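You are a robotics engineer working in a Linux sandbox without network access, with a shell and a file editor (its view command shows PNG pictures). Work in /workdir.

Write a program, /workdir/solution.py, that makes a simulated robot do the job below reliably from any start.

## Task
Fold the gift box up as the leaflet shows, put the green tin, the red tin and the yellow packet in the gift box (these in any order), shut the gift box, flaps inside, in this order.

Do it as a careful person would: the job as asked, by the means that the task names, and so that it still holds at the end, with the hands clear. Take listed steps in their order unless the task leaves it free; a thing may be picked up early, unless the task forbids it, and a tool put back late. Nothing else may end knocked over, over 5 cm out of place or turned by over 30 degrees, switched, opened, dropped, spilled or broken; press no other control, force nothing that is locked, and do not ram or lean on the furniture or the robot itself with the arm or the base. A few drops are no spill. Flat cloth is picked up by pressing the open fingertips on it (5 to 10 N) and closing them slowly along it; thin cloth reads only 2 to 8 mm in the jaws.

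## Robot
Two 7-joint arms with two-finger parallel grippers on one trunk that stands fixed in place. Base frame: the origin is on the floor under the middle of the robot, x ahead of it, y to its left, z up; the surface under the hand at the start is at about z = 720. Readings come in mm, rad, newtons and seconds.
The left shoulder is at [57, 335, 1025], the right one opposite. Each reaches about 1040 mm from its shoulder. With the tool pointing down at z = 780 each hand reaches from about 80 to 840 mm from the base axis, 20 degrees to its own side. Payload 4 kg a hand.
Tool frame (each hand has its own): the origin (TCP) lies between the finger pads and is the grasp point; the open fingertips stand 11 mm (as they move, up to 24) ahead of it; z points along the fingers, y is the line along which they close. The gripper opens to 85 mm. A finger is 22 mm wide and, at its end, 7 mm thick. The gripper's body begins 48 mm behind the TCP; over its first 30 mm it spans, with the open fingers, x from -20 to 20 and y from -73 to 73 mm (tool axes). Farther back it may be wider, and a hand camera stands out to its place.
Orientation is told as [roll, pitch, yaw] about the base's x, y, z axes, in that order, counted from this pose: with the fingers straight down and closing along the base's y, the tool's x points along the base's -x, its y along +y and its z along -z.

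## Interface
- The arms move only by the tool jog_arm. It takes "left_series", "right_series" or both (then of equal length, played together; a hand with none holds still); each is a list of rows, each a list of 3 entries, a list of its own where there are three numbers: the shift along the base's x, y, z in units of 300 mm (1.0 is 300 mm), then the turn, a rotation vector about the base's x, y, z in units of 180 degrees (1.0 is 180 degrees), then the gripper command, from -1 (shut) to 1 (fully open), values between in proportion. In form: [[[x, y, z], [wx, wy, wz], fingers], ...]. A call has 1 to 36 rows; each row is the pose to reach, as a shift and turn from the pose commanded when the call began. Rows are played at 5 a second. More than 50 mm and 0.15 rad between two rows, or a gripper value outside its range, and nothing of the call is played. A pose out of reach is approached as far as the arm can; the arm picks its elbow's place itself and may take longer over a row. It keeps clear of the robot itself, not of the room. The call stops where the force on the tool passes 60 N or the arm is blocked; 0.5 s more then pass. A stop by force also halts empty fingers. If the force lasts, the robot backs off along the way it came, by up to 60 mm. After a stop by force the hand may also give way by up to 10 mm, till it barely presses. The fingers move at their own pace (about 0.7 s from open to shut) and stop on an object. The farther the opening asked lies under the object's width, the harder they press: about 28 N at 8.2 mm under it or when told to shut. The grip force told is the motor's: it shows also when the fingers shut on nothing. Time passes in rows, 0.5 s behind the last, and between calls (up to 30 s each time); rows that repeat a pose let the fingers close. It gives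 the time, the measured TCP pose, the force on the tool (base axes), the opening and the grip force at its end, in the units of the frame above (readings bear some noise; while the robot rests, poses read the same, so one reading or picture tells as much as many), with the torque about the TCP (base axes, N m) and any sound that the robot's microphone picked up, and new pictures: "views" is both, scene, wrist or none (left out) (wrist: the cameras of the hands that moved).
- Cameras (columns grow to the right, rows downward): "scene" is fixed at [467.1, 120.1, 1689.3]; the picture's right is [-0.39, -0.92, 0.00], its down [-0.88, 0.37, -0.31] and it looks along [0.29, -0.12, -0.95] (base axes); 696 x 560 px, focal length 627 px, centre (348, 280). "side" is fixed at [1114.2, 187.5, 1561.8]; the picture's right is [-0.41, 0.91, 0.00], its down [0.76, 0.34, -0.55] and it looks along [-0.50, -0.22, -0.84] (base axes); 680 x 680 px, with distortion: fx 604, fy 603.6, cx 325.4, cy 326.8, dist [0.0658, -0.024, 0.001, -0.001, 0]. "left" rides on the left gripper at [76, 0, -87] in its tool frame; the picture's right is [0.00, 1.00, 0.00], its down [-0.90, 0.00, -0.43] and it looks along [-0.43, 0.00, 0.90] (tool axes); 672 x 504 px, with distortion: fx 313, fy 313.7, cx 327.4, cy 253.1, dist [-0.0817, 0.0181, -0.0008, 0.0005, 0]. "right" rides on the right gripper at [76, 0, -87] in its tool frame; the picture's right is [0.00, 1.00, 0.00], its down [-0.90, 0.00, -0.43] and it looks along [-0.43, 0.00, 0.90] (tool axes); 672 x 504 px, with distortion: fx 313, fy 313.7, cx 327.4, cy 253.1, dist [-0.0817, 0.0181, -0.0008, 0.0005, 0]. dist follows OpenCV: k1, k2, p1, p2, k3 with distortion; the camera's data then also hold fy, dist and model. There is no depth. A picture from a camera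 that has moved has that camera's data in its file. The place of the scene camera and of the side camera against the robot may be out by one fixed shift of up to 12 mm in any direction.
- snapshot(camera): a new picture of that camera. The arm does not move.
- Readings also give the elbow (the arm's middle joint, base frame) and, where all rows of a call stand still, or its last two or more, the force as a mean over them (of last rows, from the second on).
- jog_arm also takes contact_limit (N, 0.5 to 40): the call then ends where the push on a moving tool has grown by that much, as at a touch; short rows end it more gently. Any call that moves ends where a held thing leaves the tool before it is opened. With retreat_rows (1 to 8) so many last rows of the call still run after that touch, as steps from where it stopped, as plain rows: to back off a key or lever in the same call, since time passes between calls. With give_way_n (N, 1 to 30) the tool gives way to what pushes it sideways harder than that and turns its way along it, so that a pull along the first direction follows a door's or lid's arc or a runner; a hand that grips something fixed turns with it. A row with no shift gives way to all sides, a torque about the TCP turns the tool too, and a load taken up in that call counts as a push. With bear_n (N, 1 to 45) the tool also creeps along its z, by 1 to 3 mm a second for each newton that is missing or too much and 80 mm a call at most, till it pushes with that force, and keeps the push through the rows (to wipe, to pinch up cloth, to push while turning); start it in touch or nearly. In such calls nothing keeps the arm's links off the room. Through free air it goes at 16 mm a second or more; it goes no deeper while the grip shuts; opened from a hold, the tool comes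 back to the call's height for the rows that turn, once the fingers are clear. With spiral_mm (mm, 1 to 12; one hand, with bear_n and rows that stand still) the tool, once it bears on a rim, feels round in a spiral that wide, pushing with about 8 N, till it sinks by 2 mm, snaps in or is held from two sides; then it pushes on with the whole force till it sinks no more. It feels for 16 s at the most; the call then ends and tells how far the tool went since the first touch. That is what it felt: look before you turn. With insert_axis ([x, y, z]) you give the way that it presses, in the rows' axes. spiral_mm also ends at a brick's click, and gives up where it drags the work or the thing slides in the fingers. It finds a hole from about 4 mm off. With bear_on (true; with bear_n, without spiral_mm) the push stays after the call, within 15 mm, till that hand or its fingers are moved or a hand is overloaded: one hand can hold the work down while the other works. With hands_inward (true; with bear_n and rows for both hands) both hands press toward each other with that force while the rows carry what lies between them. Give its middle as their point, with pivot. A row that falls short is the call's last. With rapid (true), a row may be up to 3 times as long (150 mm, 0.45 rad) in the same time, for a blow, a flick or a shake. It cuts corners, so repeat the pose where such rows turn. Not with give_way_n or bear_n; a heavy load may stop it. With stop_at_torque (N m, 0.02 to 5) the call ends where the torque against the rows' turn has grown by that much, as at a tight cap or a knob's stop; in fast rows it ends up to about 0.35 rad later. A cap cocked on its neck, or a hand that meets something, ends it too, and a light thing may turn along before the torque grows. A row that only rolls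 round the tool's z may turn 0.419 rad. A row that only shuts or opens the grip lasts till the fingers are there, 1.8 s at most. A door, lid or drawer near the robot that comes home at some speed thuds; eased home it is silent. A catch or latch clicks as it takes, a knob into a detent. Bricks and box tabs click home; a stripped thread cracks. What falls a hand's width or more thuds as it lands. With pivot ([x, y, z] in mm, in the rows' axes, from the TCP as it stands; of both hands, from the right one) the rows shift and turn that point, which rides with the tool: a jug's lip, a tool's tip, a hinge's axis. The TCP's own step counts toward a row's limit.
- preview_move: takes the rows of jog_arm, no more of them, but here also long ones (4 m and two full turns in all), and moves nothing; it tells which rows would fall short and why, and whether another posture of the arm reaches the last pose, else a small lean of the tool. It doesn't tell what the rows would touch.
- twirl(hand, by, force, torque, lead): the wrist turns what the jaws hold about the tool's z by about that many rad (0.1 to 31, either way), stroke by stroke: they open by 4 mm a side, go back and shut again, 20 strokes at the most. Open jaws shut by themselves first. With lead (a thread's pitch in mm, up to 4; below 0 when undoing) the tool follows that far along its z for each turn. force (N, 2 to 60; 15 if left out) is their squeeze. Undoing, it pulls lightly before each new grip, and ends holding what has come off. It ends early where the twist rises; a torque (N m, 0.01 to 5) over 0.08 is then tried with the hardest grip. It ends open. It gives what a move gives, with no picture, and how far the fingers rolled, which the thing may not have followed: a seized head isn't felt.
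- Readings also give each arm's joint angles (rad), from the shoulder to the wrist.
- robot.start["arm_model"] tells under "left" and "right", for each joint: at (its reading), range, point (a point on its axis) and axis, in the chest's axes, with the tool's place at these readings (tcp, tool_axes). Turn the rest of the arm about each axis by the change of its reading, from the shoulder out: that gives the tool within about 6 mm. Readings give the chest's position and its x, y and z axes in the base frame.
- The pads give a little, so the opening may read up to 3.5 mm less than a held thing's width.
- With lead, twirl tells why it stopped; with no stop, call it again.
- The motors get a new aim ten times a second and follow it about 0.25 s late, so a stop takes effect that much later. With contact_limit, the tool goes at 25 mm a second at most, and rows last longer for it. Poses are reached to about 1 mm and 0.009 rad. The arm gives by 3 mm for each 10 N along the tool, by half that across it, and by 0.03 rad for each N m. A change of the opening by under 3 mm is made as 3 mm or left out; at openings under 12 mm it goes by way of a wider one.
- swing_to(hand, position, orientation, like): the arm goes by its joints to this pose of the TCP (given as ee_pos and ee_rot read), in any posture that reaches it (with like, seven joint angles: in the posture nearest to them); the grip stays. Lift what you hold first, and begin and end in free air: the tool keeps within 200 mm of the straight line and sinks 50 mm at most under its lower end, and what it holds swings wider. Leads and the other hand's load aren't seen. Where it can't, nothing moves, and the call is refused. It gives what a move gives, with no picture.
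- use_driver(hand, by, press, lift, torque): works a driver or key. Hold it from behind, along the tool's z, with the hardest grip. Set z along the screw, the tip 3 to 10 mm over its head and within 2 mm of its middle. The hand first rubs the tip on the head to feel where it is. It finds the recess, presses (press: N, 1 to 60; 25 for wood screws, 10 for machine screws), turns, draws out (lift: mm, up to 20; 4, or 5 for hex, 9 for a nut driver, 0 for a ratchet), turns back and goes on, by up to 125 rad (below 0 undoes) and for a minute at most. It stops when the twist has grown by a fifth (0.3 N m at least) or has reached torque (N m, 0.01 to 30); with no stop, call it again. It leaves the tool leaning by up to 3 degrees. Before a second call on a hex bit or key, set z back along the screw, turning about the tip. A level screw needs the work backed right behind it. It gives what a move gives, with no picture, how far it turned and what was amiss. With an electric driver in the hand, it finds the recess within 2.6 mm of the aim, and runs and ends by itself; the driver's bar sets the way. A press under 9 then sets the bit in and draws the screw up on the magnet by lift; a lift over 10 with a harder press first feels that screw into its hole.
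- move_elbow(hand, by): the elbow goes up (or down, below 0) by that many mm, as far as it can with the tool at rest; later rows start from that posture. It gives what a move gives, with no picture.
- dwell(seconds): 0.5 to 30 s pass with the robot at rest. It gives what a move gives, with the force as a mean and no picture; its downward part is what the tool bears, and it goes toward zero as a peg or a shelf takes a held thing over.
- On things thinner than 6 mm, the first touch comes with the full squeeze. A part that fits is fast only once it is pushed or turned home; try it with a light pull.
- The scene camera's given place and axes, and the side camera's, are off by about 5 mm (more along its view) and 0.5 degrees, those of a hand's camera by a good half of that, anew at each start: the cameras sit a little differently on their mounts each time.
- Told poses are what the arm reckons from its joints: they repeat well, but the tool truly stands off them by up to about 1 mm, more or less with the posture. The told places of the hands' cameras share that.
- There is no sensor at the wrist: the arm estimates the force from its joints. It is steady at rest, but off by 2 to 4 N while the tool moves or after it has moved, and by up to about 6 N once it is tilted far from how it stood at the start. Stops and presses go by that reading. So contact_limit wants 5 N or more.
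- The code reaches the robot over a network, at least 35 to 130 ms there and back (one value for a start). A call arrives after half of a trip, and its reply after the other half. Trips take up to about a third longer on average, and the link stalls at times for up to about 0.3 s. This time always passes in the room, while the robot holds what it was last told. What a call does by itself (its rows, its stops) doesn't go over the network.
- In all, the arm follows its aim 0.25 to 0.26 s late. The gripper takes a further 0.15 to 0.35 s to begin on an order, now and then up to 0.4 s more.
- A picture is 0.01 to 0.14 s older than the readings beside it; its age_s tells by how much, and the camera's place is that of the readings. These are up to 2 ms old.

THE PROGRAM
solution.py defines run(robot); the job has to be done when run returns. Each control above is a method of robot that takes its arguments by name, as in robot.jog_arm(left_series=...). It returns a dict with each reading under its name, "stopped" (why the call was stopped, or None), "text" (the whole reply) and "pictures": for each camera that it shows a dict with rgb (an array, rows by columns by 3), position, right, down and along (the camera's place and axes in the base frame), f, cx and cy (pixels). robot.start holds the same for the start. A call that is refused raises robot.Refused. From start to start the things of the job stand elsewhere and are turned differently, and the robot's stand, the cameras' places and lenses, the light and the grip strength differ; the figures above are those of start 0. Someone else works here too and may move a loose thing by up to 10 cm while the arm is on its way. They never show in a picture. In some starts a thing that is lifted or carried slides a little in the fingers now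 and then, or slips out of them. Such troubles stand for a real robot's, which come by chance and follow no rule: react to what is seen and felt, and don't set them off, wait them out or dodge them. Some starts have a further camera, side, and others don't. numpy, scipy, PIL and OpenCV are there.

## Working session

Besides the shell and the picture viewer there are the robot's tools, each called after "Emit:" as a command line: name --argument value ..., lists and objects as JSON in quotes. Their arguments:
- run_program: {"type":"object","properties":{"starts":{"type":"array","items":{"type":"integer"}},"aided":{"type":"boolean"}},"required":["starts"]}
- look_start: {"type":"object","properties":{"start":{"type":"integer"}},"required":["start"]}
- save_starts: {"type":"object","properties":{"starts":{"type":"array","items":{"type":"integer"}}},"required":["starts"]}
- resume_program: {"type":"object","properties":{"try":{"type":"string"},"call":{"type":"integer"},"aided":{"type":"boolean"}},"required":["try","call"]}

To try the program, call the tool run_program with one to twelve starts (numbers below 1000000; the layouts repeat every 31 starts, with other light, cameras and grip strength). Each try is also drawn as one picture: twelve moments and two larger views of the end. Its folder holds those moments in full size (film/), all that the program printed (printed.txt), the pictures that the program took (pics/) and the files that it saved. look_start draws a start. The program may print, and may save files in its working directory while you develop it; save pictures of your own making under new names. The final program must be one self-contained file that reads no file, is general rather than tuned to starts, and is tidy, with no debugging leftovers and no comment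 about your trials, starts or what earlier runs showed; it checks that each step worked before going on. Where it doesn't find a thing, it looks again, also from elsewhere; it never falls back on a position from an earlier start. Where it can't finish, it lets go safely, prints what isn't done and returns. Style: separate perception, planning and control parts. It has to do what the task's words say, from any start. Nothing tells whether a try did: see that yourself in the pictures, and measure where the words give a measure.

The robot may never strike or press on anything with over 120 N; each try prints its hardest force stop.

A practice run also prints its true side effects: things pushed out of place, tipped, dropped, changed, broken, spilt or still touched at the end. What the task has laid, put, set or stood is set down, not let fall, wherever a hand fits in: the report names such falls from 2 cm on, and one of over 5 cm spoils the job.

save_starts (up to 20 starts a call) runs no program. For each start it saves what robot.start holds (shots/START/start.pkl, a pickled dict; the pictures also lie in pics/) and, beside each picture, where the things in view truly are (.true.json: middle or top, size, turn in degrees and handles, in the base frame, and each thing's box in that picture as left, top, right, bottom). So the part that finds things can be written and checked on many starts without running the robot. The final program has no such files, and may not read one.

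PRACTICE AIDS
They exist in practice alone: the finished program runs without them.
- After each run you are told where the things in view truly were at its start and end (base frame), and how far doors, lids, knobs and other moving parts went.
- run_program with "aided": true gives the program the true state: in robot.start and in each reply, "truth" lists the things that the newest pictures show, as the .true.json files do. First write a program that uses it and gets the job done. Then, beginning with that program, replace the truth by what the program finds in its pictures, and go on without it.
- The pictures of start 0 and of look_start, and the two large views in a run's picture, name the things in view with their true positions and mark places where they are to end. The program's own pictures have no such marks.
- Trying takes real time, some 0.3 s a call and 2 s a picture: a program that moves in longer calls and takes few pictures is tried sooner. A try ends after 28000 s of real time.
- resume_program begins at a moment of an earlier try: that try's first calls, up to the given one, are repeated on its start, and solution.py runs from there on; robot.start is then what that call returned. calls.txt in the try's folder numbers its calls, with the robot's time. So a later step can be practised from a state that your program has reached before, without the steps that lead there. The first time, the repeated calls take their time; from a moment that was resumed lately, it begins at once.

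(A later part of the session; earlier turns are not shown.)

```bash
cd /workdir && sed -n 1,520p final.py
```

```text
"""Fold a mailer box from its flat blank, fill it and shut it."""
import re
from itertools import chain, product

import cv2
import numpy as np
from scipy.spatial.distance import cdist
from scipy.spatial.transform import Rotation

# ----------------------------------------------------------------------------
# Geometry (mm, degrees)
# ----------------------------------------------------------------------------
X, Y, UP = np.eye(3)
TABLE = 720.0
BOARD = 6.0                             # the thickness of the board on which the items lie
HALF = 1.5                              # half the card's thickness
TOOL_DOWN = np.diag([-1.0, 1.0, -1.0])
HANDS = ("left", "right")


class Trouble(Exception):
    """A step that did not work."""


def vec(*values):
    return np.array(values, float)


def unit(v):
    return v / np.linalg.norm(v)


def sind(a):
    return np.sin(np.radians(a))


def cosd(a):
    return np.cos(np.radians(a))


def ramp(x, x0, x1):
    return float(np.clip((x - x0) / (x1 - x0), 0.0, 1.0))


def turn(axis, degrees):
    x, y, z = axis
    k = np.array([[0, -z, y], [z, 0, -x], [-y, x, 0]])
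    return np.eye(3) + sind(degrees) * k + (1 - cosd(degrees)) * k @ k


def rotvec(matrix):
    return Rotation.from_matrix(matrix).as_rotvec()


def wrap(degrees):
    return (degrees + 180.0) % 360.0 - 180.0


class Panel:
    """A stiff piece of the blank, drawn flat: u across, v from the front wall to the lid."""

    def __init__(self, parent, hinge, out, outline):
        self.parent = parent
        self.hinge = vec(*hinge, 0)
        self.out = vec(*out, 0)
        self.axis = np.cross(self.out, UP)
        self.outline = np.array([(u, v, 0) for u, v in outline], float)
        self.length = float(((self.outline - self.hinge) @ self.out).max())

    def mirrored(self, parent, su=1, sv=1):
        flip = vec(su, sv)
        return Panel(parent, self.hinge[:2] * flip, self.out[:2] * flip, self.outline[:, :2] * flip)


def both_sides(half):
    return half + [(-u, v) for u, v in reversed(half)]


def make_panels():
    p = {
        "base": Panel(None, (0, 0), (0, 1), both_sides([(86.5, -76.5), (86.5, 76.5)])),
        "near side": Panel("base", (86.5, 0), (1, 0), [(86.5, -73.1), (139.8, -73.1), (139.8, 73.1), (86.5, 73.1)]),
        "near back ear": Panel("near side", (114, 73.1), (0, 1),
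                               [(89.8, 73.1), (138, 73.1), (138, 112), (128, 132), (89.8, 132)]),
        "front": Panel("base", (0, -76.5), (0, -1), both_sides([(88, -76.5), (88, -129.7)])),
        "top": Panel("front", (0, -129.7), (0, -1), both_sides([(85, -129.7), (85, -136.3)])),
        "inner": Panel("top", (0, -136.3), (0, -1), both_sides(
            [(85, -136.3), (82.5, -186), (68, -186), (65, -189.2), (35, -189.2), (32, -186)])),
        "back": Panel("base", (0, 76.5), (0, 1), both_sides([(86.5, 76.5), (86.5, 129.5)])),
        "lid": Panel("back", (0, 129.5), (0, 1), both_sides([(82, 129.5), (82, 272.6)])),
        "flap": Panel("lid", (0, 272.6), (0, 1), both_sides([(78, 272.6), (66, 317)])),
        "near wing": Panel("lid", (82, 216), (1, 0),
                           [(82, 134.5), (100, 142), (112, 156), (126, 184), (126, 249), (82, 266)]),
    }
    p["near front ear"] = p["near back ear"].mirrored("near side", sv=-1)
    for name in [n for n in p if n.startswith("near")]:
        p[name.replace("near", "far")] = p[name].mirrored(p[name].parent.replace("near", "far"), su=-1)
    return p


PANELS = make_panels()
TAB = 3.2                               # how far the inner wall's tabs stand out


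class Box:
    """The box's place on the table and the angle of every crease."""

    def __init__(self, x, y, yaw, angles=None):
        self.x, self.y, self.yaw = float(x), float(y), float(yaw)
        self.angles = dict.fromkeys(PANELS, 0.0)
        self.angles.update(angles or {})
        self.frames = {"base": (turn(UP, self.yaw), vec(self.x, self.y, TABLE + HALF))}

    def folded(self, angles):
        return Box(self.x, self.y, self.yaw, {**self.angles, **angles})

    def placed(self, x, y, yaw):
        return Box(x, y, yaw, self.angles)

    def near(self, place, distance, degrees):
        return np.hypot(self.x - place.x, self.y - place.y) < distance and abs(wrap(self.yaw - place.yaw)) < degrees

    def frame(self, name):
        """Rotation and offset that take a panel's flat drawing to the base frame."""
        if name not in self.frames:
            panel = PANELS[name]
            rot, off = self.frame(panel.parent)
            fold = turn(panel.axis, self.angles[name])
            self.frames[name] = rot @ fold, off + rot @ (panel.hinge - fold @ panel.hinge)
        return self.frames[name]

    def point(self, name, u, v, height=0.0):
        rot, off = self.frame(name)
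        return rot @ vec(u, v, height) + off

    def crease(self, name):
        """Middle of a panel's crease, the way from it to the free edge, and the inner face's normal."""
        rot, off = self.frame(name)
        return rot @ PANELS[name].hinge + off, rot @ PANELS[name].out, rot[:, 2]

    def way(self, u, v):
        return turn(UP, self.yaw) @ vec(u, v, 0)

    def floor(self, u, v):
        return self.point("base", u, v, HALF)

    def local(self, position):
        return (position - self.floor(0, 0)) @ turn(UP, self.yaw)

    def holds(self, position):
        u, v, _ = self.local(position)
        return abs(u) < 86 and abs(v) < 76


class Item:
    """A tin or the packet: the middle of its underside, and the way of its long side."""

    HEIGHT = 18.0
    SIZES = {"green tin": (56.0, 56.0), "red tin": (56.0, 56.0), "yellow packet": (78.0, 54.0)}

    def __init__(self, name, position, yaw):
        self.name, self.position, self.yaw = name, position, yaw
        self.length, self.width = self.SIZES[name]
        self.round = self.length == self.width
        self.long = turn(UP, yaw) @ X

    def reach(self, way):
        """How far it extends from its middle along a level direction."""
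        if self.round:
            return self.width / 2
        return (self.length * abs(self.long @ way) + self.width * np.linalg.norm(np.cross(self.long, way))) / 2

    def gap(self, point):
        """How far a point lies beside it."""
        along, across, _ = abs((point - self.position) @ turn(UP, self.yaw))
        return np.hypot(along, across) - self.width / 2 if self.round else max(along - self.length / 2, across - self.width / 2)


WRIST = 310.0                           # from the TCP back to the wrist's centre
UPPER_ARM, FOREARM = 421.0, 314.0
SHOULDER = {"left": vec(57, 335, 1025), "right": vec(57, -335, 1025)}


def tip_ahead(width):
    """How far the fingertips stand ahead of the TCP."""
    return -32.85 + np.sqrt(3266 - (width / 2 - 5.8) ** 2)


def balls(hand, hand_pose):
    """Centres and radii of balls that stand for a hand and its forearm; the first four are the fingers."""
    position, rot, width = hand_pose
    tip, gap = tip_ahead(width), width / 2
    paired = [(0, gap + 3, tip - 11, 12), (0, gap + 6, tip - 28, 13), (0, gap + 12, tip - 45, 18),
              (0, 42 + gap / 4, -62, 23), (78, 24, -100, 26)]
    local = np.array([(x, s * y, z, r) for x, y, z, r in paired for s in (1, -1)]
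                     + [(0, 0, -75, 34), (-8, 0, -120, 50)] + [(0, 0, -z, 47) for z in (170, 215, 260, WRIST)])
    centres = local[:, :3] @ rot.T + position
    wrist, shoulder = centres[-1], SHOULDER[hand]
    span = min(np.linalg.norm(wrist - shoulder), UPPER_ARM + FOREARM - 1)
    ahead = unit(wrist - shoulder)
    run = (span ** 2 + UPPER_ARM ** 2 - FOREARM ** 2) / (2 * span)
    bend = turn(ahead, -33 * np.sign(shoulder[1])) @ unit(UP - ahead[2] * ahead)
    elbow = shoulder + run * ahead + np.sqrt(UPPER_ARM ** 2 - run ** 2) * bend
    return np.vstack([centres, np.linspace(wrist, elbow, 7)[1:]]), np.r_[local[:, 3], [47] * 6]


def joined(sets):
    return np.vstack([s[0] for s in sets]), np.concatenate([s[1] for s in sets])


def measured_pose(reading, hand):
    rot = Rotation.from_euler("xyz", reading[hand + "_ee_rot"]).as_matrix() @ TOOL_DOWN
    return vec(*reading[hand + "_ee_pos"]), rot


# ----------------------------------------------------------------------------
# Perception
# ----------------------------------------------------------------------------
def rise(values, low, high):
    return np.clip((values - low) / (high - low), 0, 1)


def sample(image, pixels, outside=0.0):
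    """An image's values at an array of pixel positions."""
    flat = np.clip(pixels.reshape(1, -1, 2), -9, 9999).astype(np.float32)
    if not flat.size:
        return np.zeros(pixels.shape[:-1])
    parts = [cv2.remap(image, part, None, cv2.INTER_LINEAR, borderValue=outside)
             for part in np.array_split(flat, flat.shape[1] // 30000 + 1, axis=1)]
    return np.hstack(parts).reshape(pixels.shape[:-1])


class View:
    """One picture without its distortion and colour cast, and the part of it that the arms leave free."""

    def __init__(self, name, picture, error, arms):
        self.name = name
        self.focal = vec(picture["f"], picture.get("fy", picture["f"]))
        self.centre = vec(picture["cx"], picture["cy"])
        self.told = vec(*picture["position"]), np.array([picture[axis] for axis in ("right", "down", "along")], float)
        self.mount(error)
        rgb = np.asarray(picture["rgb"], np.float32)
        self.size = rgb.shape[:2]
        if "dist" in picture:
            matrix = np.vstack([np.column_stack([np.diag(self.focal), self.centre]), UP])
            maps = cv2.initUndistortRectifyMap(matrix, vec(*picture["dist"]), None, matrix, self.size[::-1], cv2.CV_32FC1)
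            rgb = cv2.remap(rgb, *maps, cv2.INTER_LINEAR, borderMode=cv2.BORDER_REPLICATE)
        red, green, blue = np.log(cv2.GaussianBlur(rgb, (0, 0), 0.7) + 8).transpose(2, 0, 1)
        self.light = (red + green + blue) / 3
        warm, tint = red - blue, green - (red + blue) / 2
        self.unclipped, self.tinged = rgb.max(axis=2) < 245, green - blue > 0.06
        grey = (abs(warm) < 0.25) & (abs(tint) < 0.12) & (self.light > 4.2) & self.unclipped
        self.warm, self.tint = (c - (np.median(c[grey]) if grey.any() else 0) for c in (warm, tint))
        smooth = cv2.GaussianBlur(self.tint, (0, 0), 1.5)
        vivid = rise(abs(smooth), 0.11, 0.16)
        self.card = rise(self.warm, 0.04, 0.36) * rise(smooth, -0.03, -0.005) * (1 - vivid)
        self.free = self.clear_of(arms)
        self.plain = self.free * (1 - vivid)
        self.evidence = rise(self.card, 0.5, 0.8) - rise(self.card, 0.5, 0.2) * self.plain

    def mount(self, error):
        """Corrects the camera's told place by a shift and a turn in its own axes."""
        position, axes = self.told
        self.position = position + error[:3] @ axes
        self.axes = Rotation.from_rotvec(error[3:], degrees=True).as_matrix() @ axes

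    def rays(self, pixels):
        return np.concatenate([(pixels - self.centre) / self.focal, np.ones((*pixels.shape[:-1], 1))], axis=-1) @ self.axes

    def clear_of(self, arms):
        rays = self.rays(np.dstack(np.meshgrid(np.arange(2, self.size[1], 4), np.arange(2, self.size[0], 4))))
        offsets = arms[0] - self.position
        tangent = (offsets ** 2).sum(axis=1) - arms[1] ** 2
        ahead = rays / np.linalg.norm(rays, axis=-1, keepdims=True) @ offsets[tangent > 0].T
        free = (ahead < np.sqrt(tangent[tangent > 0])).all(axis=-1)
        return cv2.resize(free.astype(np.float32), self.size[::-1])

    def project(self, points):
        local = (points - self.position) @ self.axes.T
        return local[..., :2] / np.maximum(local[..., 2:], 1) * self.focal + self.centre

    def on_plane(self, pixels, height):
        rays = self.rays(pixels)
        return self.position + rays * (height - self.position[2]) / np.minimum(rays[..., 2:], -1e-3)

    def faces(self, points):
        return ((points - self.position) @ self.axes[2]).min() > 40

    def cover(self, solids):
        """The pixels covered by convex solids, each given by its corners."""
        mask = np.zeros(self.size, np.uint8)
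        for corners in solids:
            cv2.fillConvexPoly(mask, cv2.convexHull(np.round(8 * self.project(corners)).astype(np.int32)), 1, shift=3)
        return mask

    def across(self, points, tangents):
        """Where points of an edge lie in the picture, and the edge's normal there."""
        pixels = self.project(points)
        step = self.project(points + tangents) - pixels
        return pixels, step[:, ::-1] * vec(1, -1) / (np.linalg.norm(step, axis=1, keepdims=True) + 1e-6)


def total(image, mask):
    return cv2.mean(image, mask)[0] * cv2.countNonZero(mask)


def rim_of(outline, spacing=6.0):
    """Evenly spread points of an outline, each with its tangent."""
    return np.array([(a + part * (b - a), unit(b - a)) for a, b in zip(outline, np.roll(outline, 1, axis=0))
                     for count in [int(np.linalg.norm(b - a) / spacing)] for part in (np.arange(count) + 0.5) / max(count, 1)])


RIMS = {name: rim_of(panel.outline) for name, panel in PANELS.items()}
RIM_PANEL = np.concatenate([[name] * len(rim) for name, rim in RIMS.items()])
BOUNDS = np.array([(p.outline.min(axis=0)[:2], p.outline.max(axis=0)[:2]) for p in PANELS.values()])


class Figure:
    """A guess of the box, to be compared with pictures."""

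    def __init__(self, box):
        frames = [box.frame(name) for name in PANELS]
        self.rots, self.offs = (np.array(part) for part in zip(*frames))
        self.points = np.vstack([rim[:, 0] @ rot.T + off for rim, (rot, off) in zip(RIMS.values(), frames)])
        self.tangents = np.vstack([rim[:, 1] @ rot.T for rim, (rot, _) in zip(RIMS.values(), frames)])
        self.normals = np.repeat(self.rots[:, :, 2], [len(rim) for rim in RIMS.values()], axis=0)
        self.solids = [np.vstack([panel.outline - HALF * UP, panel.outline + HALF * UP]) @ rot.T + off
                       for panel, (rot, off) in zip(PANELS.values(), frames)]

    def overlap(self, view):
        """How much card there is where the guess has it, less how much of anything else, in pixels."""
        return total(view.evidence, view.cover(self.solids))

    def in_sight(self, points, eye):
        eye = np.einsum("kji,kj->ki", self.rots, eye - self.offs)
        local = np.einsum("kji,nkj->nki", self.rots, points[:, None] - self.offs)
        part = local[..., 2:] / (local[..., 2:] - eye[:, 2:] + 1e-9)
        hit = (local + part * (eye - local))[..., :2]
        return ~((part > 0) & (part < 1) & (abs(local[..., 2:]) > 1) & (hit > BOUNDS[:, 0]) & (hit < BOUNDS[:, 1])).all(axis=2).any(axis=1)

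    def contrast(self, view, names):
        """How well the picture bears out the edges of some panels, also where card lies behind them."""
        chosen = np.flatnonzero(np.isin(RIM_PANEL, names))
        chosen = chosen[self.in_sight(self.points[chosen], view.position)]
        pixels, normals = view.across(self.points[chosen], self.tangents[chosen])
        length = 6 * np.linalg.norm(view.project(self.points[chosen] + self.tangents[chosen]) - pixels, axis=1)
        probes = pixels[:, None] + np.linspace(-3, 3, 5)[:, None] * normals[:, None]
        trusted = np.maximum(sample(view.plain, probes), sample(view.card, probes) > 0.7).min(axis=1)
        trusted *= sample(view.card, probes).max(axis=1) > 0.5
        return (length * trusted) @ (rise(np.ptp(sample(view.light, probes), axis=1), 0.05, 0.25) - 0.5)


class Outline:
    """The points of a guess that lie on its silhouette in one view, and how many mm off the card's edge is seen."""

    def __init__(self, figure, view, reach):
        self.view = view
        self.scale = (figure.points.mean(axis=0) - view.position) @ view.axes[2] / view.focal[0]
        reach = max(round(reach / self.scale), 3)
        mask = view.cover(figure.solids).astype(np.float32)
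        pixels, normals = view.across(figure.points, figure.tangents)
        thick = ((view.project(figure.points + HALF * figure.normals) - pixels) * normals).sum(axis=1)
        index, sign = np.tile(np.arange(len(pixels)), 2), np.repeat((1, -1), len(pixels))
        normals, face = sign[:, None] * normals[index], HALF * sign * np.sign(thick[index])
        pixels = pixels[index] + abs(thick[index, None]) * normals

        def along(steps):
            return pixels[:, None] + np.asarray(steps)[:, None] * normals[:, None]

        keep = (sample(mask, along((2.0, 4.5, 7.0)), 1.0).max(axis=1) < 0.5) & (sample(view.plain, along((-3.0, 3.0))).min(axis=1) > 0.5)
        self.index, self.face, self.normals = index[keep], face[keep, None], normals[keep]
        steps = np.arange(-reach - 1.5, reach + 1.6, 0.5)
        probes = along(steps)[keep]
        card = sample(view.card, probes)
        drop = (card[:, :-6] - card[:, 6:]) * sample(view.plain, probes)[:, 6:]
        best = (drop - 0.2 * abs(steps[3:-3]) / reach).argmax(axis=1)
        weights = np.maximum(drop - 0.2, 0) * (abs(np.arange(drop.shape[1]) - best[:, None]) <= 4)
        self.found = drop.max(axis=1) > 0.4
        self.targets = (pixels[keep] * self.normals).sum(axis=1) + weights @ steps[3:-3] / (weights.sum(axis=1) + 1e-9)

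    def misses(self, figure):
        pixels = self.view.project(figure.points[self.index] + self.face * figure.normals[self.index])
        return self.scale * ((pixels * self.normals).sum(axis=1) - self.targets)[self.found]


def robust_step(misses, values, spread, scale):
    """One step of a fit that ignores stray misses. The values are expected within their spread of zero."""
    now = misses(values)
    slopes = np.column_stack([(misses(values + 0.05 * step) - now) / 0.05 for step in np.eye(len(values))])
    change = np.zeros(len(values))
    for _ in range(4):
        weighted = slopes.T / (1 + ((now + slopes @ change) / scale) ** 2) / 10
        change = np.linalg.solve(weighted @ slopes + np.diag(spread ** -2.0), -weighted @ now - values / spread ** 2)
    return values + change


def settle(box, views, moving=(), reaches=(18, 10, 6, 6)):
    """Fits the box's place and its raised creases to the card's silhouette."""
    names = [name for name in PANELS if name != "inner" and (name in moving or abs(box.angles[name]) > 4)]
    spread = vec(30, 30, 10, *[8 if name in moving else 4 for name in names])

    def changed(values):
        return Box(box.x + values[0], box.y + values[1], box.yaw + values[2],
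                   {**box.angles, **{name: box.angles[name] + value for name, value in zip(names, values[3:])}})

    def misses(values):
        figure = Figure(changed(values))
        return np.concatenate([outline.misses(figure) for outline in outlines])

    values = np.zeros(len(spread))
    for reach in reaches:
        outlines = [Outline(Figure(changed(values)), view, reach) for view in views]
        values = robust_step(misses, values, spread, reach / 2.5)
    return changed(values)


def support(box, views, tolerance=3.5):
    """The share of the guessed silhouette that is seen where it should be, and the number of points in sight."""
    figure = Figure(box)
    outlines = [Outline(figure, view, 2 * tolerance) for view in views]
    count = sum(len(outline.found) for outline in outlines)
    return sum((abs(outline.misses(figure)) < tolerance).sum() for outline in outlines) / (count + 10), count


def calibrate(box, views):
    """Finds the cameras' mounting errors and the blank's place from pictures of the flat blank."""
    cameras = sorted({view.name for view in views})
    spread = vec(30, 30, 10, *[s for name in cameras for s in ([3, 3, 4, 0.25, 0.25, 0.25] if name in HANDS else [7, 7, 9, 0.4, 0.4, 0.4])])

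    def changed(values):
        errors = dict(zip(cameras, values[3:].reshape(-1, 6)))
        for view in views:
            view.mount(errors[view.name])
        return box.placed(box.x + values[0], box.y + values[1], box.yaw + values[2]), errors

    def misses(values):
        figure = Figure(changed(values)[0])
        return np.concatenate([outline.misses(figure) for outline in outlines])

    values = np.zeros(len(spread))
    for reach in (30, 24, 16, 10, 8, 8):
        figure = Figure(changed(values)[0])
        outlines = [Outline(figure, view, reach) for view in views]
        values = robust_step(misses, values, spread, reach / 2.5)
    return changed(values)


def climb(score, start, steps, halvings):
    """Goes uphill from start, one value at a time, in ever shorter steps."""
    best, steps = (score(start), start), np.diag(steps)
    for _ in range(halvings + 1):
        for _ in range(8):
            before = best
            for step in (*steps, *-steps):
                best = max(best, (score(best[1] + step), best[1] + step), key=lambda option: option[0])
            if best is before:
                break
        steps = steps / 2
    return best


def likely_places(box, views, around):
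    """Where a box of this shape might stand: near its last place, or else anywhere within reach."""
    solids = Figure(box.placed(0, 0, 0)).solids

    def score(place):
        moved = [solid @ turn(UP, place[2]).T + vec(*place[:2], 0) for solid in solids]
        return sum(total(view.evidence, view.cover(moved)) for view in views if view.faces(np.vstack(moved)))

    starts = [vec(box.x, box.y, box.yaw)]
    if not around:
        starts = sorted((vec(*p) for p in product(range(440, 800, 70), range(-380, 180, 70), range(0, 360, 30))), key=score)[-5:]
    return [box.placed(*climb(score, start, vec(24, 24, 8), 2)[1]) for start in starts]


def bent(box, angles):
    """The box with some creases set.

    The top strip is too narrow to be seen, so its angle stands for the sum of its two creases.
    The front wall springs back unless the inner wall is rolled in and holds it upright.
    """
    if "top" in angles or "front" in angles:
        roll = angles.get("top", box.angles["top"] + box.angles["inner"])
        roll = 180 if angles.get("front", box.angles["front"]) > 75 else roll
        top = np.interp(roll, (0, 70, 120, 180), (0, 62, 62, 90))
        angles = {**angles, "top": top, "inner": roll - top}
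    return box.folded(angles)


def angles_of(name, step):
    """The angles in which a crease may come to rest."""
    if name == "front":
        return np.r_[0:61:step, 90]
    low, high = {"ear": (-45, 105), "top": (0, 180), "wing": (0, 120), "flap": (0, 105)}.get(name.split()[-1], (0, 95))
    return np.arange(low, high + 1, step)


def borne_by(names):
    """These panels and all that hang on them."""
    more = [name for name, panel in PANELS.items() if panel.parent in names and name not in names]
    return borne_by([*names, *more]) if more else list(names)


def read_creases(box, views, names):
    """Searches some creases over their whole range. Also returns by how much the first one's angle beats all far from it."""
    panels = borne_by(names)

    def score(guess):
        figure = Figure(guess)
        return sum(figure.overlap(view) + 8 * figure.contrast(view, panels) for view in views)

    if len(names) > 1:
        box = max((bent(box, dict(zip(names, pair))) for pair in product(angles_of(names[0], 15), angles_of(names[1], 15))), key=score)
    for name in reversed(names):
        angles = angles_of(name, 5)
        scores = np.array([score(bent(box, {name: angle})) for angle in angles])
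        best = angles[scores.argmax()]
        box, lead = bent(box, {name: best}), scores.max() - scores[abs(angles - best) > 25].max()
    return box, lead
```

```bash
cd /workdir && sed -n 520,1020p final.py
```

```text
def facing(views, box):
    points = Figure(box).points
    return [view for view in views if view.faces(points)]


def interpret(box, views, creases):
    """The fit from one first guess, as (share of its silhouette that is borne out, whether it is sure, box)."""
    views, lead = facing(views, box), np.inf
    box = settle(box, views)
    if creases:
        box, lead = read_creases(box, views, creases)
        box = settle(box, views, creases, (10, 6, 6))
    share, count = support(box, views)
    return share, share > 0.6 and count > 100 and lead > 300, box


def table_edge(views):
    """The x of the table's near edge, where the dark floor gives way to the light top."""
    xs = np.arange(260, 600, 2.0)
    points = np.array([[(x, y, TABLE) for x in xs] for y in range(-500, 200, 6)])
    steps = 0
    for view in views:
        pixels = view.project(points)
        light, free = sample(view.light, pixels), sample(view.free, pixels) > 0.99
        steps += (np.clip(light[:, 4:] - light[:, :-4], -0.6, 0.6) * (free[:, 4:] & free[:, :-4])).sum(axis=0)
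    return xs[2:-2][np.convolve(steps, np.ones(3), "same").argmax()]


def colour_of(view, name):
    """The pixels that clearly have an item's colour, and all that may be part of it. Glare bleaches the packet."""
    warm, tint = view.warm, view.tint
    green = tint - 0.6 * np.maximum(warm - 0.1, 0) > 0.16
    if name == "green tin":
        return green, green
    if name == "red tin":
        red = (tint < -0.165) & (warm > 0.32)
        return red, red
    yellow = (tint > 0.18 * warm) & (warm > tint + 0.05) & (cv2.dilate(np.uint8(green & (warm < tint)), np.ones((7, 7))) == 0)
    return yellow & (tint > 0.14), yellow & (tint + warm / 2 > 0.09) & view.tinged


def patches_of(view, name):
    """Convex outlines of the patches that have an item's colour."""
    clear, likely = (np.uint8(mask) for mask in colour_of(view, name))
    likely = cv2.morphologyEx(cv2.morphologyEx(likely, cv2.MORPH_OPEN, np.ones((3, 3))), cv2.MORPH_CLOSE, np.ones((5, 5)))
    for contour in cv2.findContours(likely, cv2.RETR_EXTERNAL, cv2.CHAIN_APPROX_SIMPLE)[0]:
        x, y, width, height = cv2.boundingRect(contour)
        if clear[y:y + height, x:x + width].mean() > 0.03:
            yield cv2.convexHull(contour)[:, 0]


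def solid_of(item):
    if item.round:
        rim = item.width / 2 * np.array([(cosd(a), sind(a), 0) for a in range(0, 360, 18)])
    else:
        rim = np.array(list(product((-0.5, 0.5), (-0.5, 0.5), (0,)))) * vec(item.length, item.width, 0) @ turn(UP, item.yaw).T
    return item.position + np.vstack([rim, rim + item.HEIGHT * UP])


def find_item(name, box, views, edge):
    """Fits an item to the patches of its colour. Returns None if it is not clearly seen."""
    figure = Figure(box)
    walls = [solid for solid, rot in zip(figure.solids, figure.rots) if rot[2, 2] < 0.95]
    evidence, starts = [], []
    for view in views:
        patches = np.zeros(view.size, np.uint8)
        for patch in patches_of(view, name):
            rim = view.on_plane(patch, TABLE + 22)
            share = cv2.contourArea(rim[:, :2].astype(np.float32)) / np.prod(Item.SIZES[name])
            middle = (rim.min(axis=0) + rim.max(axis=0)) / 2
            if 0.15 < share < 2.2 and edge < middle[0] < 1050 and abs(middle[1]) < 600:
                cv2.fillConvexPoly(patches, patch, 1)
                starts.append(middle)
        hidden = view.cover(walls) if view.faces(figure.points) else 0
        evidence.append((patches - (1.0 - patches) * view.free * view.unclipped * (1 - hidden)).astype(np.float32))

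    def score(values, height):
        solid = solid_of(Item(name, vec(*values[:2], height), values[2]))
        return sum(total(image, view.cover([solid])) for view, image in zip(views, evidence) if view.faces(solid))

    if not starts:
        return None
    start = max((vec(*middle[:2], yaw) for middle in starts for yaw in range(0, 180, 15)), key=lambda v: score(v, TABLE + 4))
    height = TABLE + (2 * HALF if box.holds(vec(*start[:2], TABLE)) else BOARD)
    shown, values = climb(lambda v: score(v, height), start, vec(4, 4, 6), 3)
    item = Item(name, vec(*values[:2], height), values[2])
    solid = solid_of(item)
    areas = [total(abs(image), view.cover([solid])) for view, image in zip(views, evidence) if view.faces(solid)]
    return item if shown > 300 and shown > 0.5 * sum(areas) else None


def arm_balls(reading):
    """Balls that cover both arms as they stand."""
    sets = []
    for hand in HANDS:
        hand_pose = (*measured_pose(reading, hand), reading[hand + "_width"])
        centres, radii = (part[:-6] for part in balls(hand, hand_pose))
        elbow = vec(*reading[hand + "_elbow"])
        links = np.vstack([np.linspace(centres[-1], elbow, 8), np.linspace(elbow, SHOULDER[hand], 10)])
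        sets += [(centres, radii + 6), (links, np.full(len(links), 58))]
    return joined(sets)


class Eyes:
    """Takes pictures, and keeps what is known of the box from one look to the next."""

    def __init__(self, robot, hands):
        self.robot, self.hands = robot, hands
        self.errors = {name: np.zeros(6) for name in robot.start["pictures"]}
        self.known = self.edge = self.seen_at = self.pictures = None

    def views(self, lowest=150):
        """The views from where the hands now stand. A hand too low over the table gives none."""
        reading = self.hands.reading
        if self.seen_at is not reading:
            arms = arm_balls(reading)
            cameras = [name for name in self.errors if name not in HANDS or reading[name + "_ee_pos"][2] > TABLE + lowest]
            self.pictures = [View(name, self.robot.snapshot(camera=name)["pictures"][name], self.errors[name], arms)
                             for name in cameras]
            self.seen_at = reading
        return self.pictures

    def blank(self):
        """A rough place of the flat blank."""
        views = self.views()
        options = [settle(box, facing(views, box)) for box in likely_places(Box(0, 0, 0), views, False)]
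        return max(options, key=lambda box: support(box, facing(views, box), 8.0)[0])

    def calibrate(self, rough, looks):
        """Learns the cameras' errors and the table's edge from looks at the flat blank. Returns whether they agree."""
        looks = [facing(views, rough) for views in looks]
        box, errors = calibrate(rough, sum(looks, []))
        if min(support(box, views)[0] for views in looks) < 0.75:
            return False
        self.known, self.edge = box, table_edge(sum(looks, []))
        self.errors.update(errors)
        return True

    def read_box(self, views, creases):
        """Brings the known box up to date, and returns whether that is sure. The creases named may have changed."""
        best = interpret(self.known, views, creases)
        for around in (True, False):
            if best[0] < 0.75:
                starts = likely_places(best[2], views, around)
                best = max([best] + [interpret(start, views, creases) for start in starts], key=lambda fit: fit[0])
        if best[0] > 0.55:
            self.known = best[2]
        return best[1]

    def unmoved(self):
        """Whether the box still stands where it was, as far as the arms let it be seen."""
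        views = facing(self.views(), self.known)
        box = settle(self.known, views)
        share, count = support(box, views)
        return count < 60 or share > 0.5 and box.near(self.known, 9, 4)

    def item(self, name, views=None):
        return find_item(name, self.known, views or self.views(50), self.edge)


# ----------------------------------------------------------------------------
# Planning: the gripper and the arms
# ----------------------------------------------------------------------------
TRAVEL = TABLE + 190
OVERVIEW = TABLE + 260
PAD = 11.0                              # half a finger's width
REACH = 705.0                           # from the shoulder to the wrist, with some bend left in the elbow
PARKED = {"left": vec(380, 360, OVERVIEW), "right": vec(380, -560, OVERVIEW)}


def other(hand):
    return HANDS[hand == "left"]


def tool(camera_side, pitch=0.0):
    """Fingers down with the camera toward camera_side; pitch leans the hand that way."""
    side = unit(camera_side * vec(1, 1, 0))
    upright = np.column_stack([side, np.cross(-UP, side), -UP])
    return turn(np.cross(UP, side), pitch) @ upright


def pose(tip, rot, width, local=(0.0, 0.0)):
    """The hand's pose with a point of the fingertips' plane at tip."""
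    return tip - rot @ vec(*local, tip_ahead(width)), rot, width


def raised(hand_pose, height):
    return hand_pose[0] + height * UP, *hand_pose[1:]


def shifted(poses, shift):
    return [(position + shift, rot, width) for position, rot, width in poses]


def stretch(hand, hand_pose):
    position, rot, _ = hand_pose
    return np.linalg.norm(position - WRIST * rot[:, 2] - SHOULDER[hand])


def above(hand, hand_pose, height=TRAVEL):
    """The pose at a height over this one, drawn toward the shoulder if it is out of reach."""
    position, rot, width = hand_pose
    position = vec(*position[:2], height)
    while stretch(hand, (position, rot, width)) > REACH:
        position = position + 5 * unit((SHOULDER[hand] - position) * vec(1, 1, 0))
    return position, rot, width


def parked(hand, hand_pose):
    return PARKED[hand], tool(hand_pose[1][:, 0]), hand_pose[2]


def straight(start, goal, count):
    """Evenly spaced poses after start, up to goal."""
    twist = rotvec(goal[1] @ start[1].T)
    return [(start[0] + part * (goal[0] - start[0]), Rotation.from_rotvec(part * twist).as_matrix() @ start[1], goal[2])
            for part in np.arange(1, count + 1) / count]


class Arm:
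    """Kinematics of one arm, to choose its posture."""

    ELBOW_OUT = -0.7

    def __init__(self, start, hand):
        model, chest = start["arm_model"][hand], vec(*start["chest position"])
        self.zero = np.array(model["at"])
        self.limits = np.array(model["range"])
        self.points = np.array(model["point"]) + chest
        self.axes = np.array([unit(vec(*a)) for a in model["axis"]])
        self.tcp = vec(*model["tcp"]) + chest
        self.rot = Rotation.from_matrix(np.array(model["tool_axes"]).T).as_matrix()

    def forward(self, joints):
        rot, off, points, axes = np.eye(3), np.zeros(3), [], []
        for point, axis, angle in zip(self.points, self.axes, joints - self.zero):
            points.append(rot @ point + off)
            axes.append(rot @ axis)
            step = turn(axis, np.degrees(angle))
            off, rot = off + rot @ (point - step @ point), rot @ step
        return rot @ self.tcp + off, rot @ self.rot, np.array(points), np.array(axes)

    def strain(self, joints):
        """Each joint's reading from -1 to 1 over its range."""
        return (joints - self.limits.mean(axis=1)) / np.ptp(self.limits, axis=1) * 2

    def solve(self, position, rot, joints, easing=34):
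        """Joint angles for a pose, and how far they miss it. The first steps also ease the posture."""
        for step in range(easing + 14):
            tcp, now, points, axes = self.forward(joints)
            error = np.r_[(position - tcp) / 300, rotvec(rot @ now.T)]
            if step > easing and np.linalg.norm(error) < 1e-3:
                break
            jacobian = np.vstack([np.cross(axes, tcp - points).T / 300, axes.T])
            inverse = jacobian.T @ np.linalg.inv(jacobian @ jacobian.T + 1e-3 * np.eye(6))
            move = inverse @ error
            if step < easing:
                ease = -0.5 * self.strain(joints) ** 21
                ease[2] += 0.5 * (self.ELBOW_OUT - joints[2])
                move += (np.eye(7) - inverse @ jacobian) @ ease
            move *= min(1.0, 0.3 / max(abs(move).max(), 1e-9))
            joints = np.clip(joints + move, self.limits[:, 0] + 0.02, self.limits[:, 1] - 0.02)
        return joints, 300 * np.linalg.norm(error)

    def posture(self, position, rot):
        """Elbow-up joint angles for a pose, with the most room left in the wrist's roll."""
        options = [self.solve(position, rot, vec(-0.1, 0.7, -0.6, 1.4, 0.3, 1.2, roll)) for roll in (-2, 0, 2)]
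        return min(options, key=lambda o: o[1] + abs(self.strain(o[0])[6]) + abs(o[0][2] - self.ELBOW_OUT))[0]


def clearance(first, second):
    """The gap between two sets of balls. The first may be a stack of sets."""
    gaps = (cdist(first[0].reshape(-1, 3), second[0]) - second[1]).min(axis=1)
    return (gaps.reshape(first[0].shape[:-1]) - first[1]).min(axis=-1)


def card_balls(box):
    """Points of the panels that stand up from the table."""
    points = []
    for name, panel in PANELS.items():
        rot, off = box.frame(name)
        rim = np.linspace(panel.outline, np.roll(panel.outline, 1, axis=0), 12).reshape(-1, 3)
        points += [(rim.mean(axis=0) + k * (rim - rim.mean(axis=0))) @ rot.T + off for k in (0.5, 1)]
    points = np.vstack(points + [vec(0, 0, 3000)])
    points = points[points[:, 2] > TABLE + 6]
    return points, np.full(len(points), HALF)


def room_for(body, worker, card):
    """How well a holding hand keeps clear of the working hand, the raised card and the table."""
    table = (body[0][..., 6:, 2] - body[1][6:]).min(axis=-1) - TABLE
    return np.minimum.reduce([clearance(body, worker), 2 * clearance(body, card) + 15, 2 * table])


class Holds:
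    """The ways in which a hand can press on a spot with shut fingers. An upright hand holds best."""

    def __init__(self, hand, arm, spot):
        self.arm, self.poses, leans = arm, [], []
        for lean, toward, camera in product((10, 20, 30, 38, 45), range(0, 360, 20), range(0, 360, 30)):
            rot = turn(turn(UP, toward) @ Y, lean) @ tool(turn(UP, camera) @ X)
            touch = pose(spot + (PAD * abs(rot[2, 0]) + 7 * abs(rot[2, 1])) * UP, rot, 0)
            if stretch(hand, touch) < REACH - 5:
                self.poses.append(touch)
                leans.append(lean)
        self.cost = 0.3 * (np.array(leans, float) - 10)
        self.bodies = [balls(hand, touch) for touch in self.poses]

    def best(self, worker, card):
        """The best of them, as (merit, pose)."""
        if self.poses:
            room = room_for((np.array([body[0] for body in self.bodies]), self.bodies[0][1]), worker, card)
            merit = np.where(room > 8, np.minimum(room, 50) + 0.02 * np.minimum(room, 100) - self.cost, -np.inf)
            for k in np.argsort(-merit)[:40]:
                if merit[k] > -np.inf and abs(self.arm.strain(self.arm.posture(*self.poses[k][:2]))).max() < 0.9:
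                    return merit[k], self.poses[k]
                self.cost[k] += np.inf if merit[k] > -np.inf else 0
        return -np.inf, None


def pushing_tip(origin, out, inward, length, rot, overlap):
    """Where the fingertips' middle is while they bear on a panel's outer face or on its edge."""
    side, ahead = rot[:, 0], rot[:, 2]
    if side @ out > 0:
        return origin + length * out - HALF * inward + PAD * side + overlap * ahead
    return origin + (length - overlap + 4 * (side @ out)) * out - (HALF + PAD * abs(side @ inward)) * inward


class Drawing:
    """Poses that push the flat blank toward the robot by its far edge."""

    def __init__(self, box, camera, lean):
        self.box, self.camera = box, camera
        self.rot = tool(box.way(camera, 0), camera * lean)

    def at(self, shift, height=-1.2):
        corner = self.box.point("base", shift - 139.8, 45, height - HALF)
        return pose(corner, self.rot, 80, (self.camera * PAD, 0))

    def entry(self):
        return self.at(-12, 8)

    def push(self, distance):
        return [self.at(-12), self.at(distance), self.at(distance - 8), self.at(distance - 8, 40)]


class Raising:
    """Poses that raise a panel's free edge from the table and bend the panel over its crease.

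    An edge lifted by friction alone soon slips off. So one finger lifts it a little, then the
    other one, kept low, takes it over from below.
    """

    WIDTH = 40.0
    PRELOAD = 7.0
    ON_TABLE = -1.2

    def __init__(self, box, name, angle, offset=0.0, pitch=20.0, camera=1):
        self.box, self.name, self.angle, self.pitch = box, name, angle, pitch
        origin, self.out, _ = self.shape(0).crease(name)
        self.along = np.cross(UP, self.out)
        self.origin = origin + offset * self.along
        self.length = PANELS[name].length
        self.spin = np.diag([camera, camera, 1.0])

    def shape(self, angle):
        return self.box.folded({self.name: angle})

    def free_edge(self):
        origin, way, _ = self.box.crease(self.name)
        return origin + PANELS[self.name].length * way

    def found(self):
        """How far up the free edge already is, as an angle."""
        offset = self.free_edge() - self.origin
        return np.degrees(np.arctan2(offset[2], offset @ self.out))

    def lever(self, spot):
        """How far the push passes by a held spot. The box turns about that spot if it is far."""
        return abs((spot - self.origin) @ self.along)

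    def at_edge(self, inward, height, yaw=8.0, roll=0.0):
        rot = turn(UP, -yaw) @ turn(self.out, -roll) @ tool(self.out)
        side = self.WIDTH / 2 + 3
        corner = self.origin + (self.length - inward) * self.out - side * self.along
        return pose(vec(*corner[:2], TABLE + height), rot, self.WIDTH, (-PAD, side))[0], rot @ self.spin, self.WIDTH

    def entry(self):
        return self.at_edge(-8, 8)

    def approach(self):
        """The fingers come down on the table only just before the card, as the table may end close by."""
        return [self.at_edge(-8, 1), self.at_edge(-3, 1), self.at_edge(-3, self.ON_TABLE)]

    def hand_over(self, inward):
        return ([self.at_edge(inward, self.ON_TABLE)] + [self.at_edge(inward, roll, 8, roll) for roll in (2, 4, 6, 8, 10)]
                + [self.at_edge(inward, 10, yaw, 10) for yaw in (6, 4, 2, 0)])

    def retreat(self, inward):
        return [self.at_edge(inward, 16, 0, 10), self.at_edge(-8, 16, 0, 10), self.entry()]

    def first(self):
        return np.degrees(np.arcsin(9.0 / self.length))

    def overlap(self, angle):
        return 4.5 + 9.5 * ramp(angle, self.first(), 70)

    def at(self, angle):
        part = ramp(angle, self.first(), self.first() + 30)
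        rot = tool(self.out, self.pitch * part)
        way, normal = cosd(angle) * self.out + sind(angle) * UP, cosd(angle) * UP - sind(angle) * self.out
        length = self.length - self.PRELOAD * (1 - ramp(angle + self.pitch, 35, 65))
        tip = pushing_tip(self.origin, way, normal, length, rot, self.overlap(angle))
        return pose(tip, turn(self.out, -10 * (1 - part)) @ rot @ self.spin, self.WIDTH)

    def arc(self, start, end, step=5):
        return [self.at(a) for a in np.linspace(start, end, int(abs(end - start) / step) + 2)]

    def bend(self):
        return self.arc(self.first() + 4, self.angle)

    def release(self):
        back = self.arc(self.angle, self.angle / 2 - 2, 10)
        return back + [(back[-1][0] + 6 * self.out + 40 * UP, *back[-1][1:])]

    def outline(self):
        """The poses that bound the room which the hand needs."""
        return [self.entry(), self.at(90), self.at(self.angle), self.at(self.angle / 2)]

    def shapes(self):
        return [self.shape(a) for a in (90, self.angle)]


class Curling(Raising):
    """Raising for the inner wall. It is pushed near its foot, so that the top strip turns with it."""

    def __init__(self, box, pitch, camera):
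        super().__init__(box, "top", 125, 0.0, pitch, camera)
        self.length += PANELS["inner"].length - TAB

    def shape(self, angle):
        return self.box.folded({"front": 0, "top": angle, "inner": 0})

    def free_edge(self):
        return self.box.point("inner", 0, -186)

    def overlap(self, angle):
        return super().overlap(angle) + 6 * ramp(angle, 70, 110)


class Lifting:
    """Poses that pinch the standing inner wall and lift the front wall with it."""

    def __init__(self, box, camera, lean):
        self.box = box
        self.side = camera * box.way(1, 0)
        self.lean = camera * lean

    def shape(self, front, upright):
        """The box with the inner wall at the angle upright to the table."""
        inner = self.box.angles["inner"]
        return self.box.folded({"front": front, "top": upright - front - inner})

    def at(self, front, upright, width, depth=25.0):
        origin, way, _ = self.shape(front, upright).crease("inner")
        rot = np.column_stack([self.side, np.cross(-way, self.side), -way])
        return pose(origin + depth * way, turn(rot[:, 1], -self.lean) @ rot, width)

    def start(self):
        return self.box.angles["front"], sum(self.box.angles[n] for n in ("front", "top", "inner"))

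    def entry(self):
        return self.at(*self.start(), 50, 75)

    def bend(self):
        return ([self.at(*self.start(), width) for width in (50, 35, 20, 8, 0, 0, 0, 0)]
                + [self.at(*angles, 0) for angles in np.linspace(self.start(), (55, 112), 12)])

    def release(self):
        return [self.at(35, 108, width) for width in (0, 30, 60, 60, 60)] + [raised(self.at(35, 108, 60), 60)]

    def outline(self):
        return [self.entry(), self.at(*self.start(), 50), self.at(55, 112, 0), self.release()[-1]]

    def shapes(self):
        return [self.shape(55, 112)]


class Tucking:
    """Poses that swing an ear into the box, then squeeze it toward its side wall.

    The first stroke pushes low with a flat pad, or else the side wall gives before the ear does.
    """

    def __init__(self, box, name, camera, lean):
        self.name, self.angle = name, 150.0
        self.found = box.crease(name)[0] + 50 * box.crease(name)[1]
        self.box = box.folded({PANELS[name].parent: 90, name: 0})
        origin, self.out, self.inward = self.box.crease(name)
```

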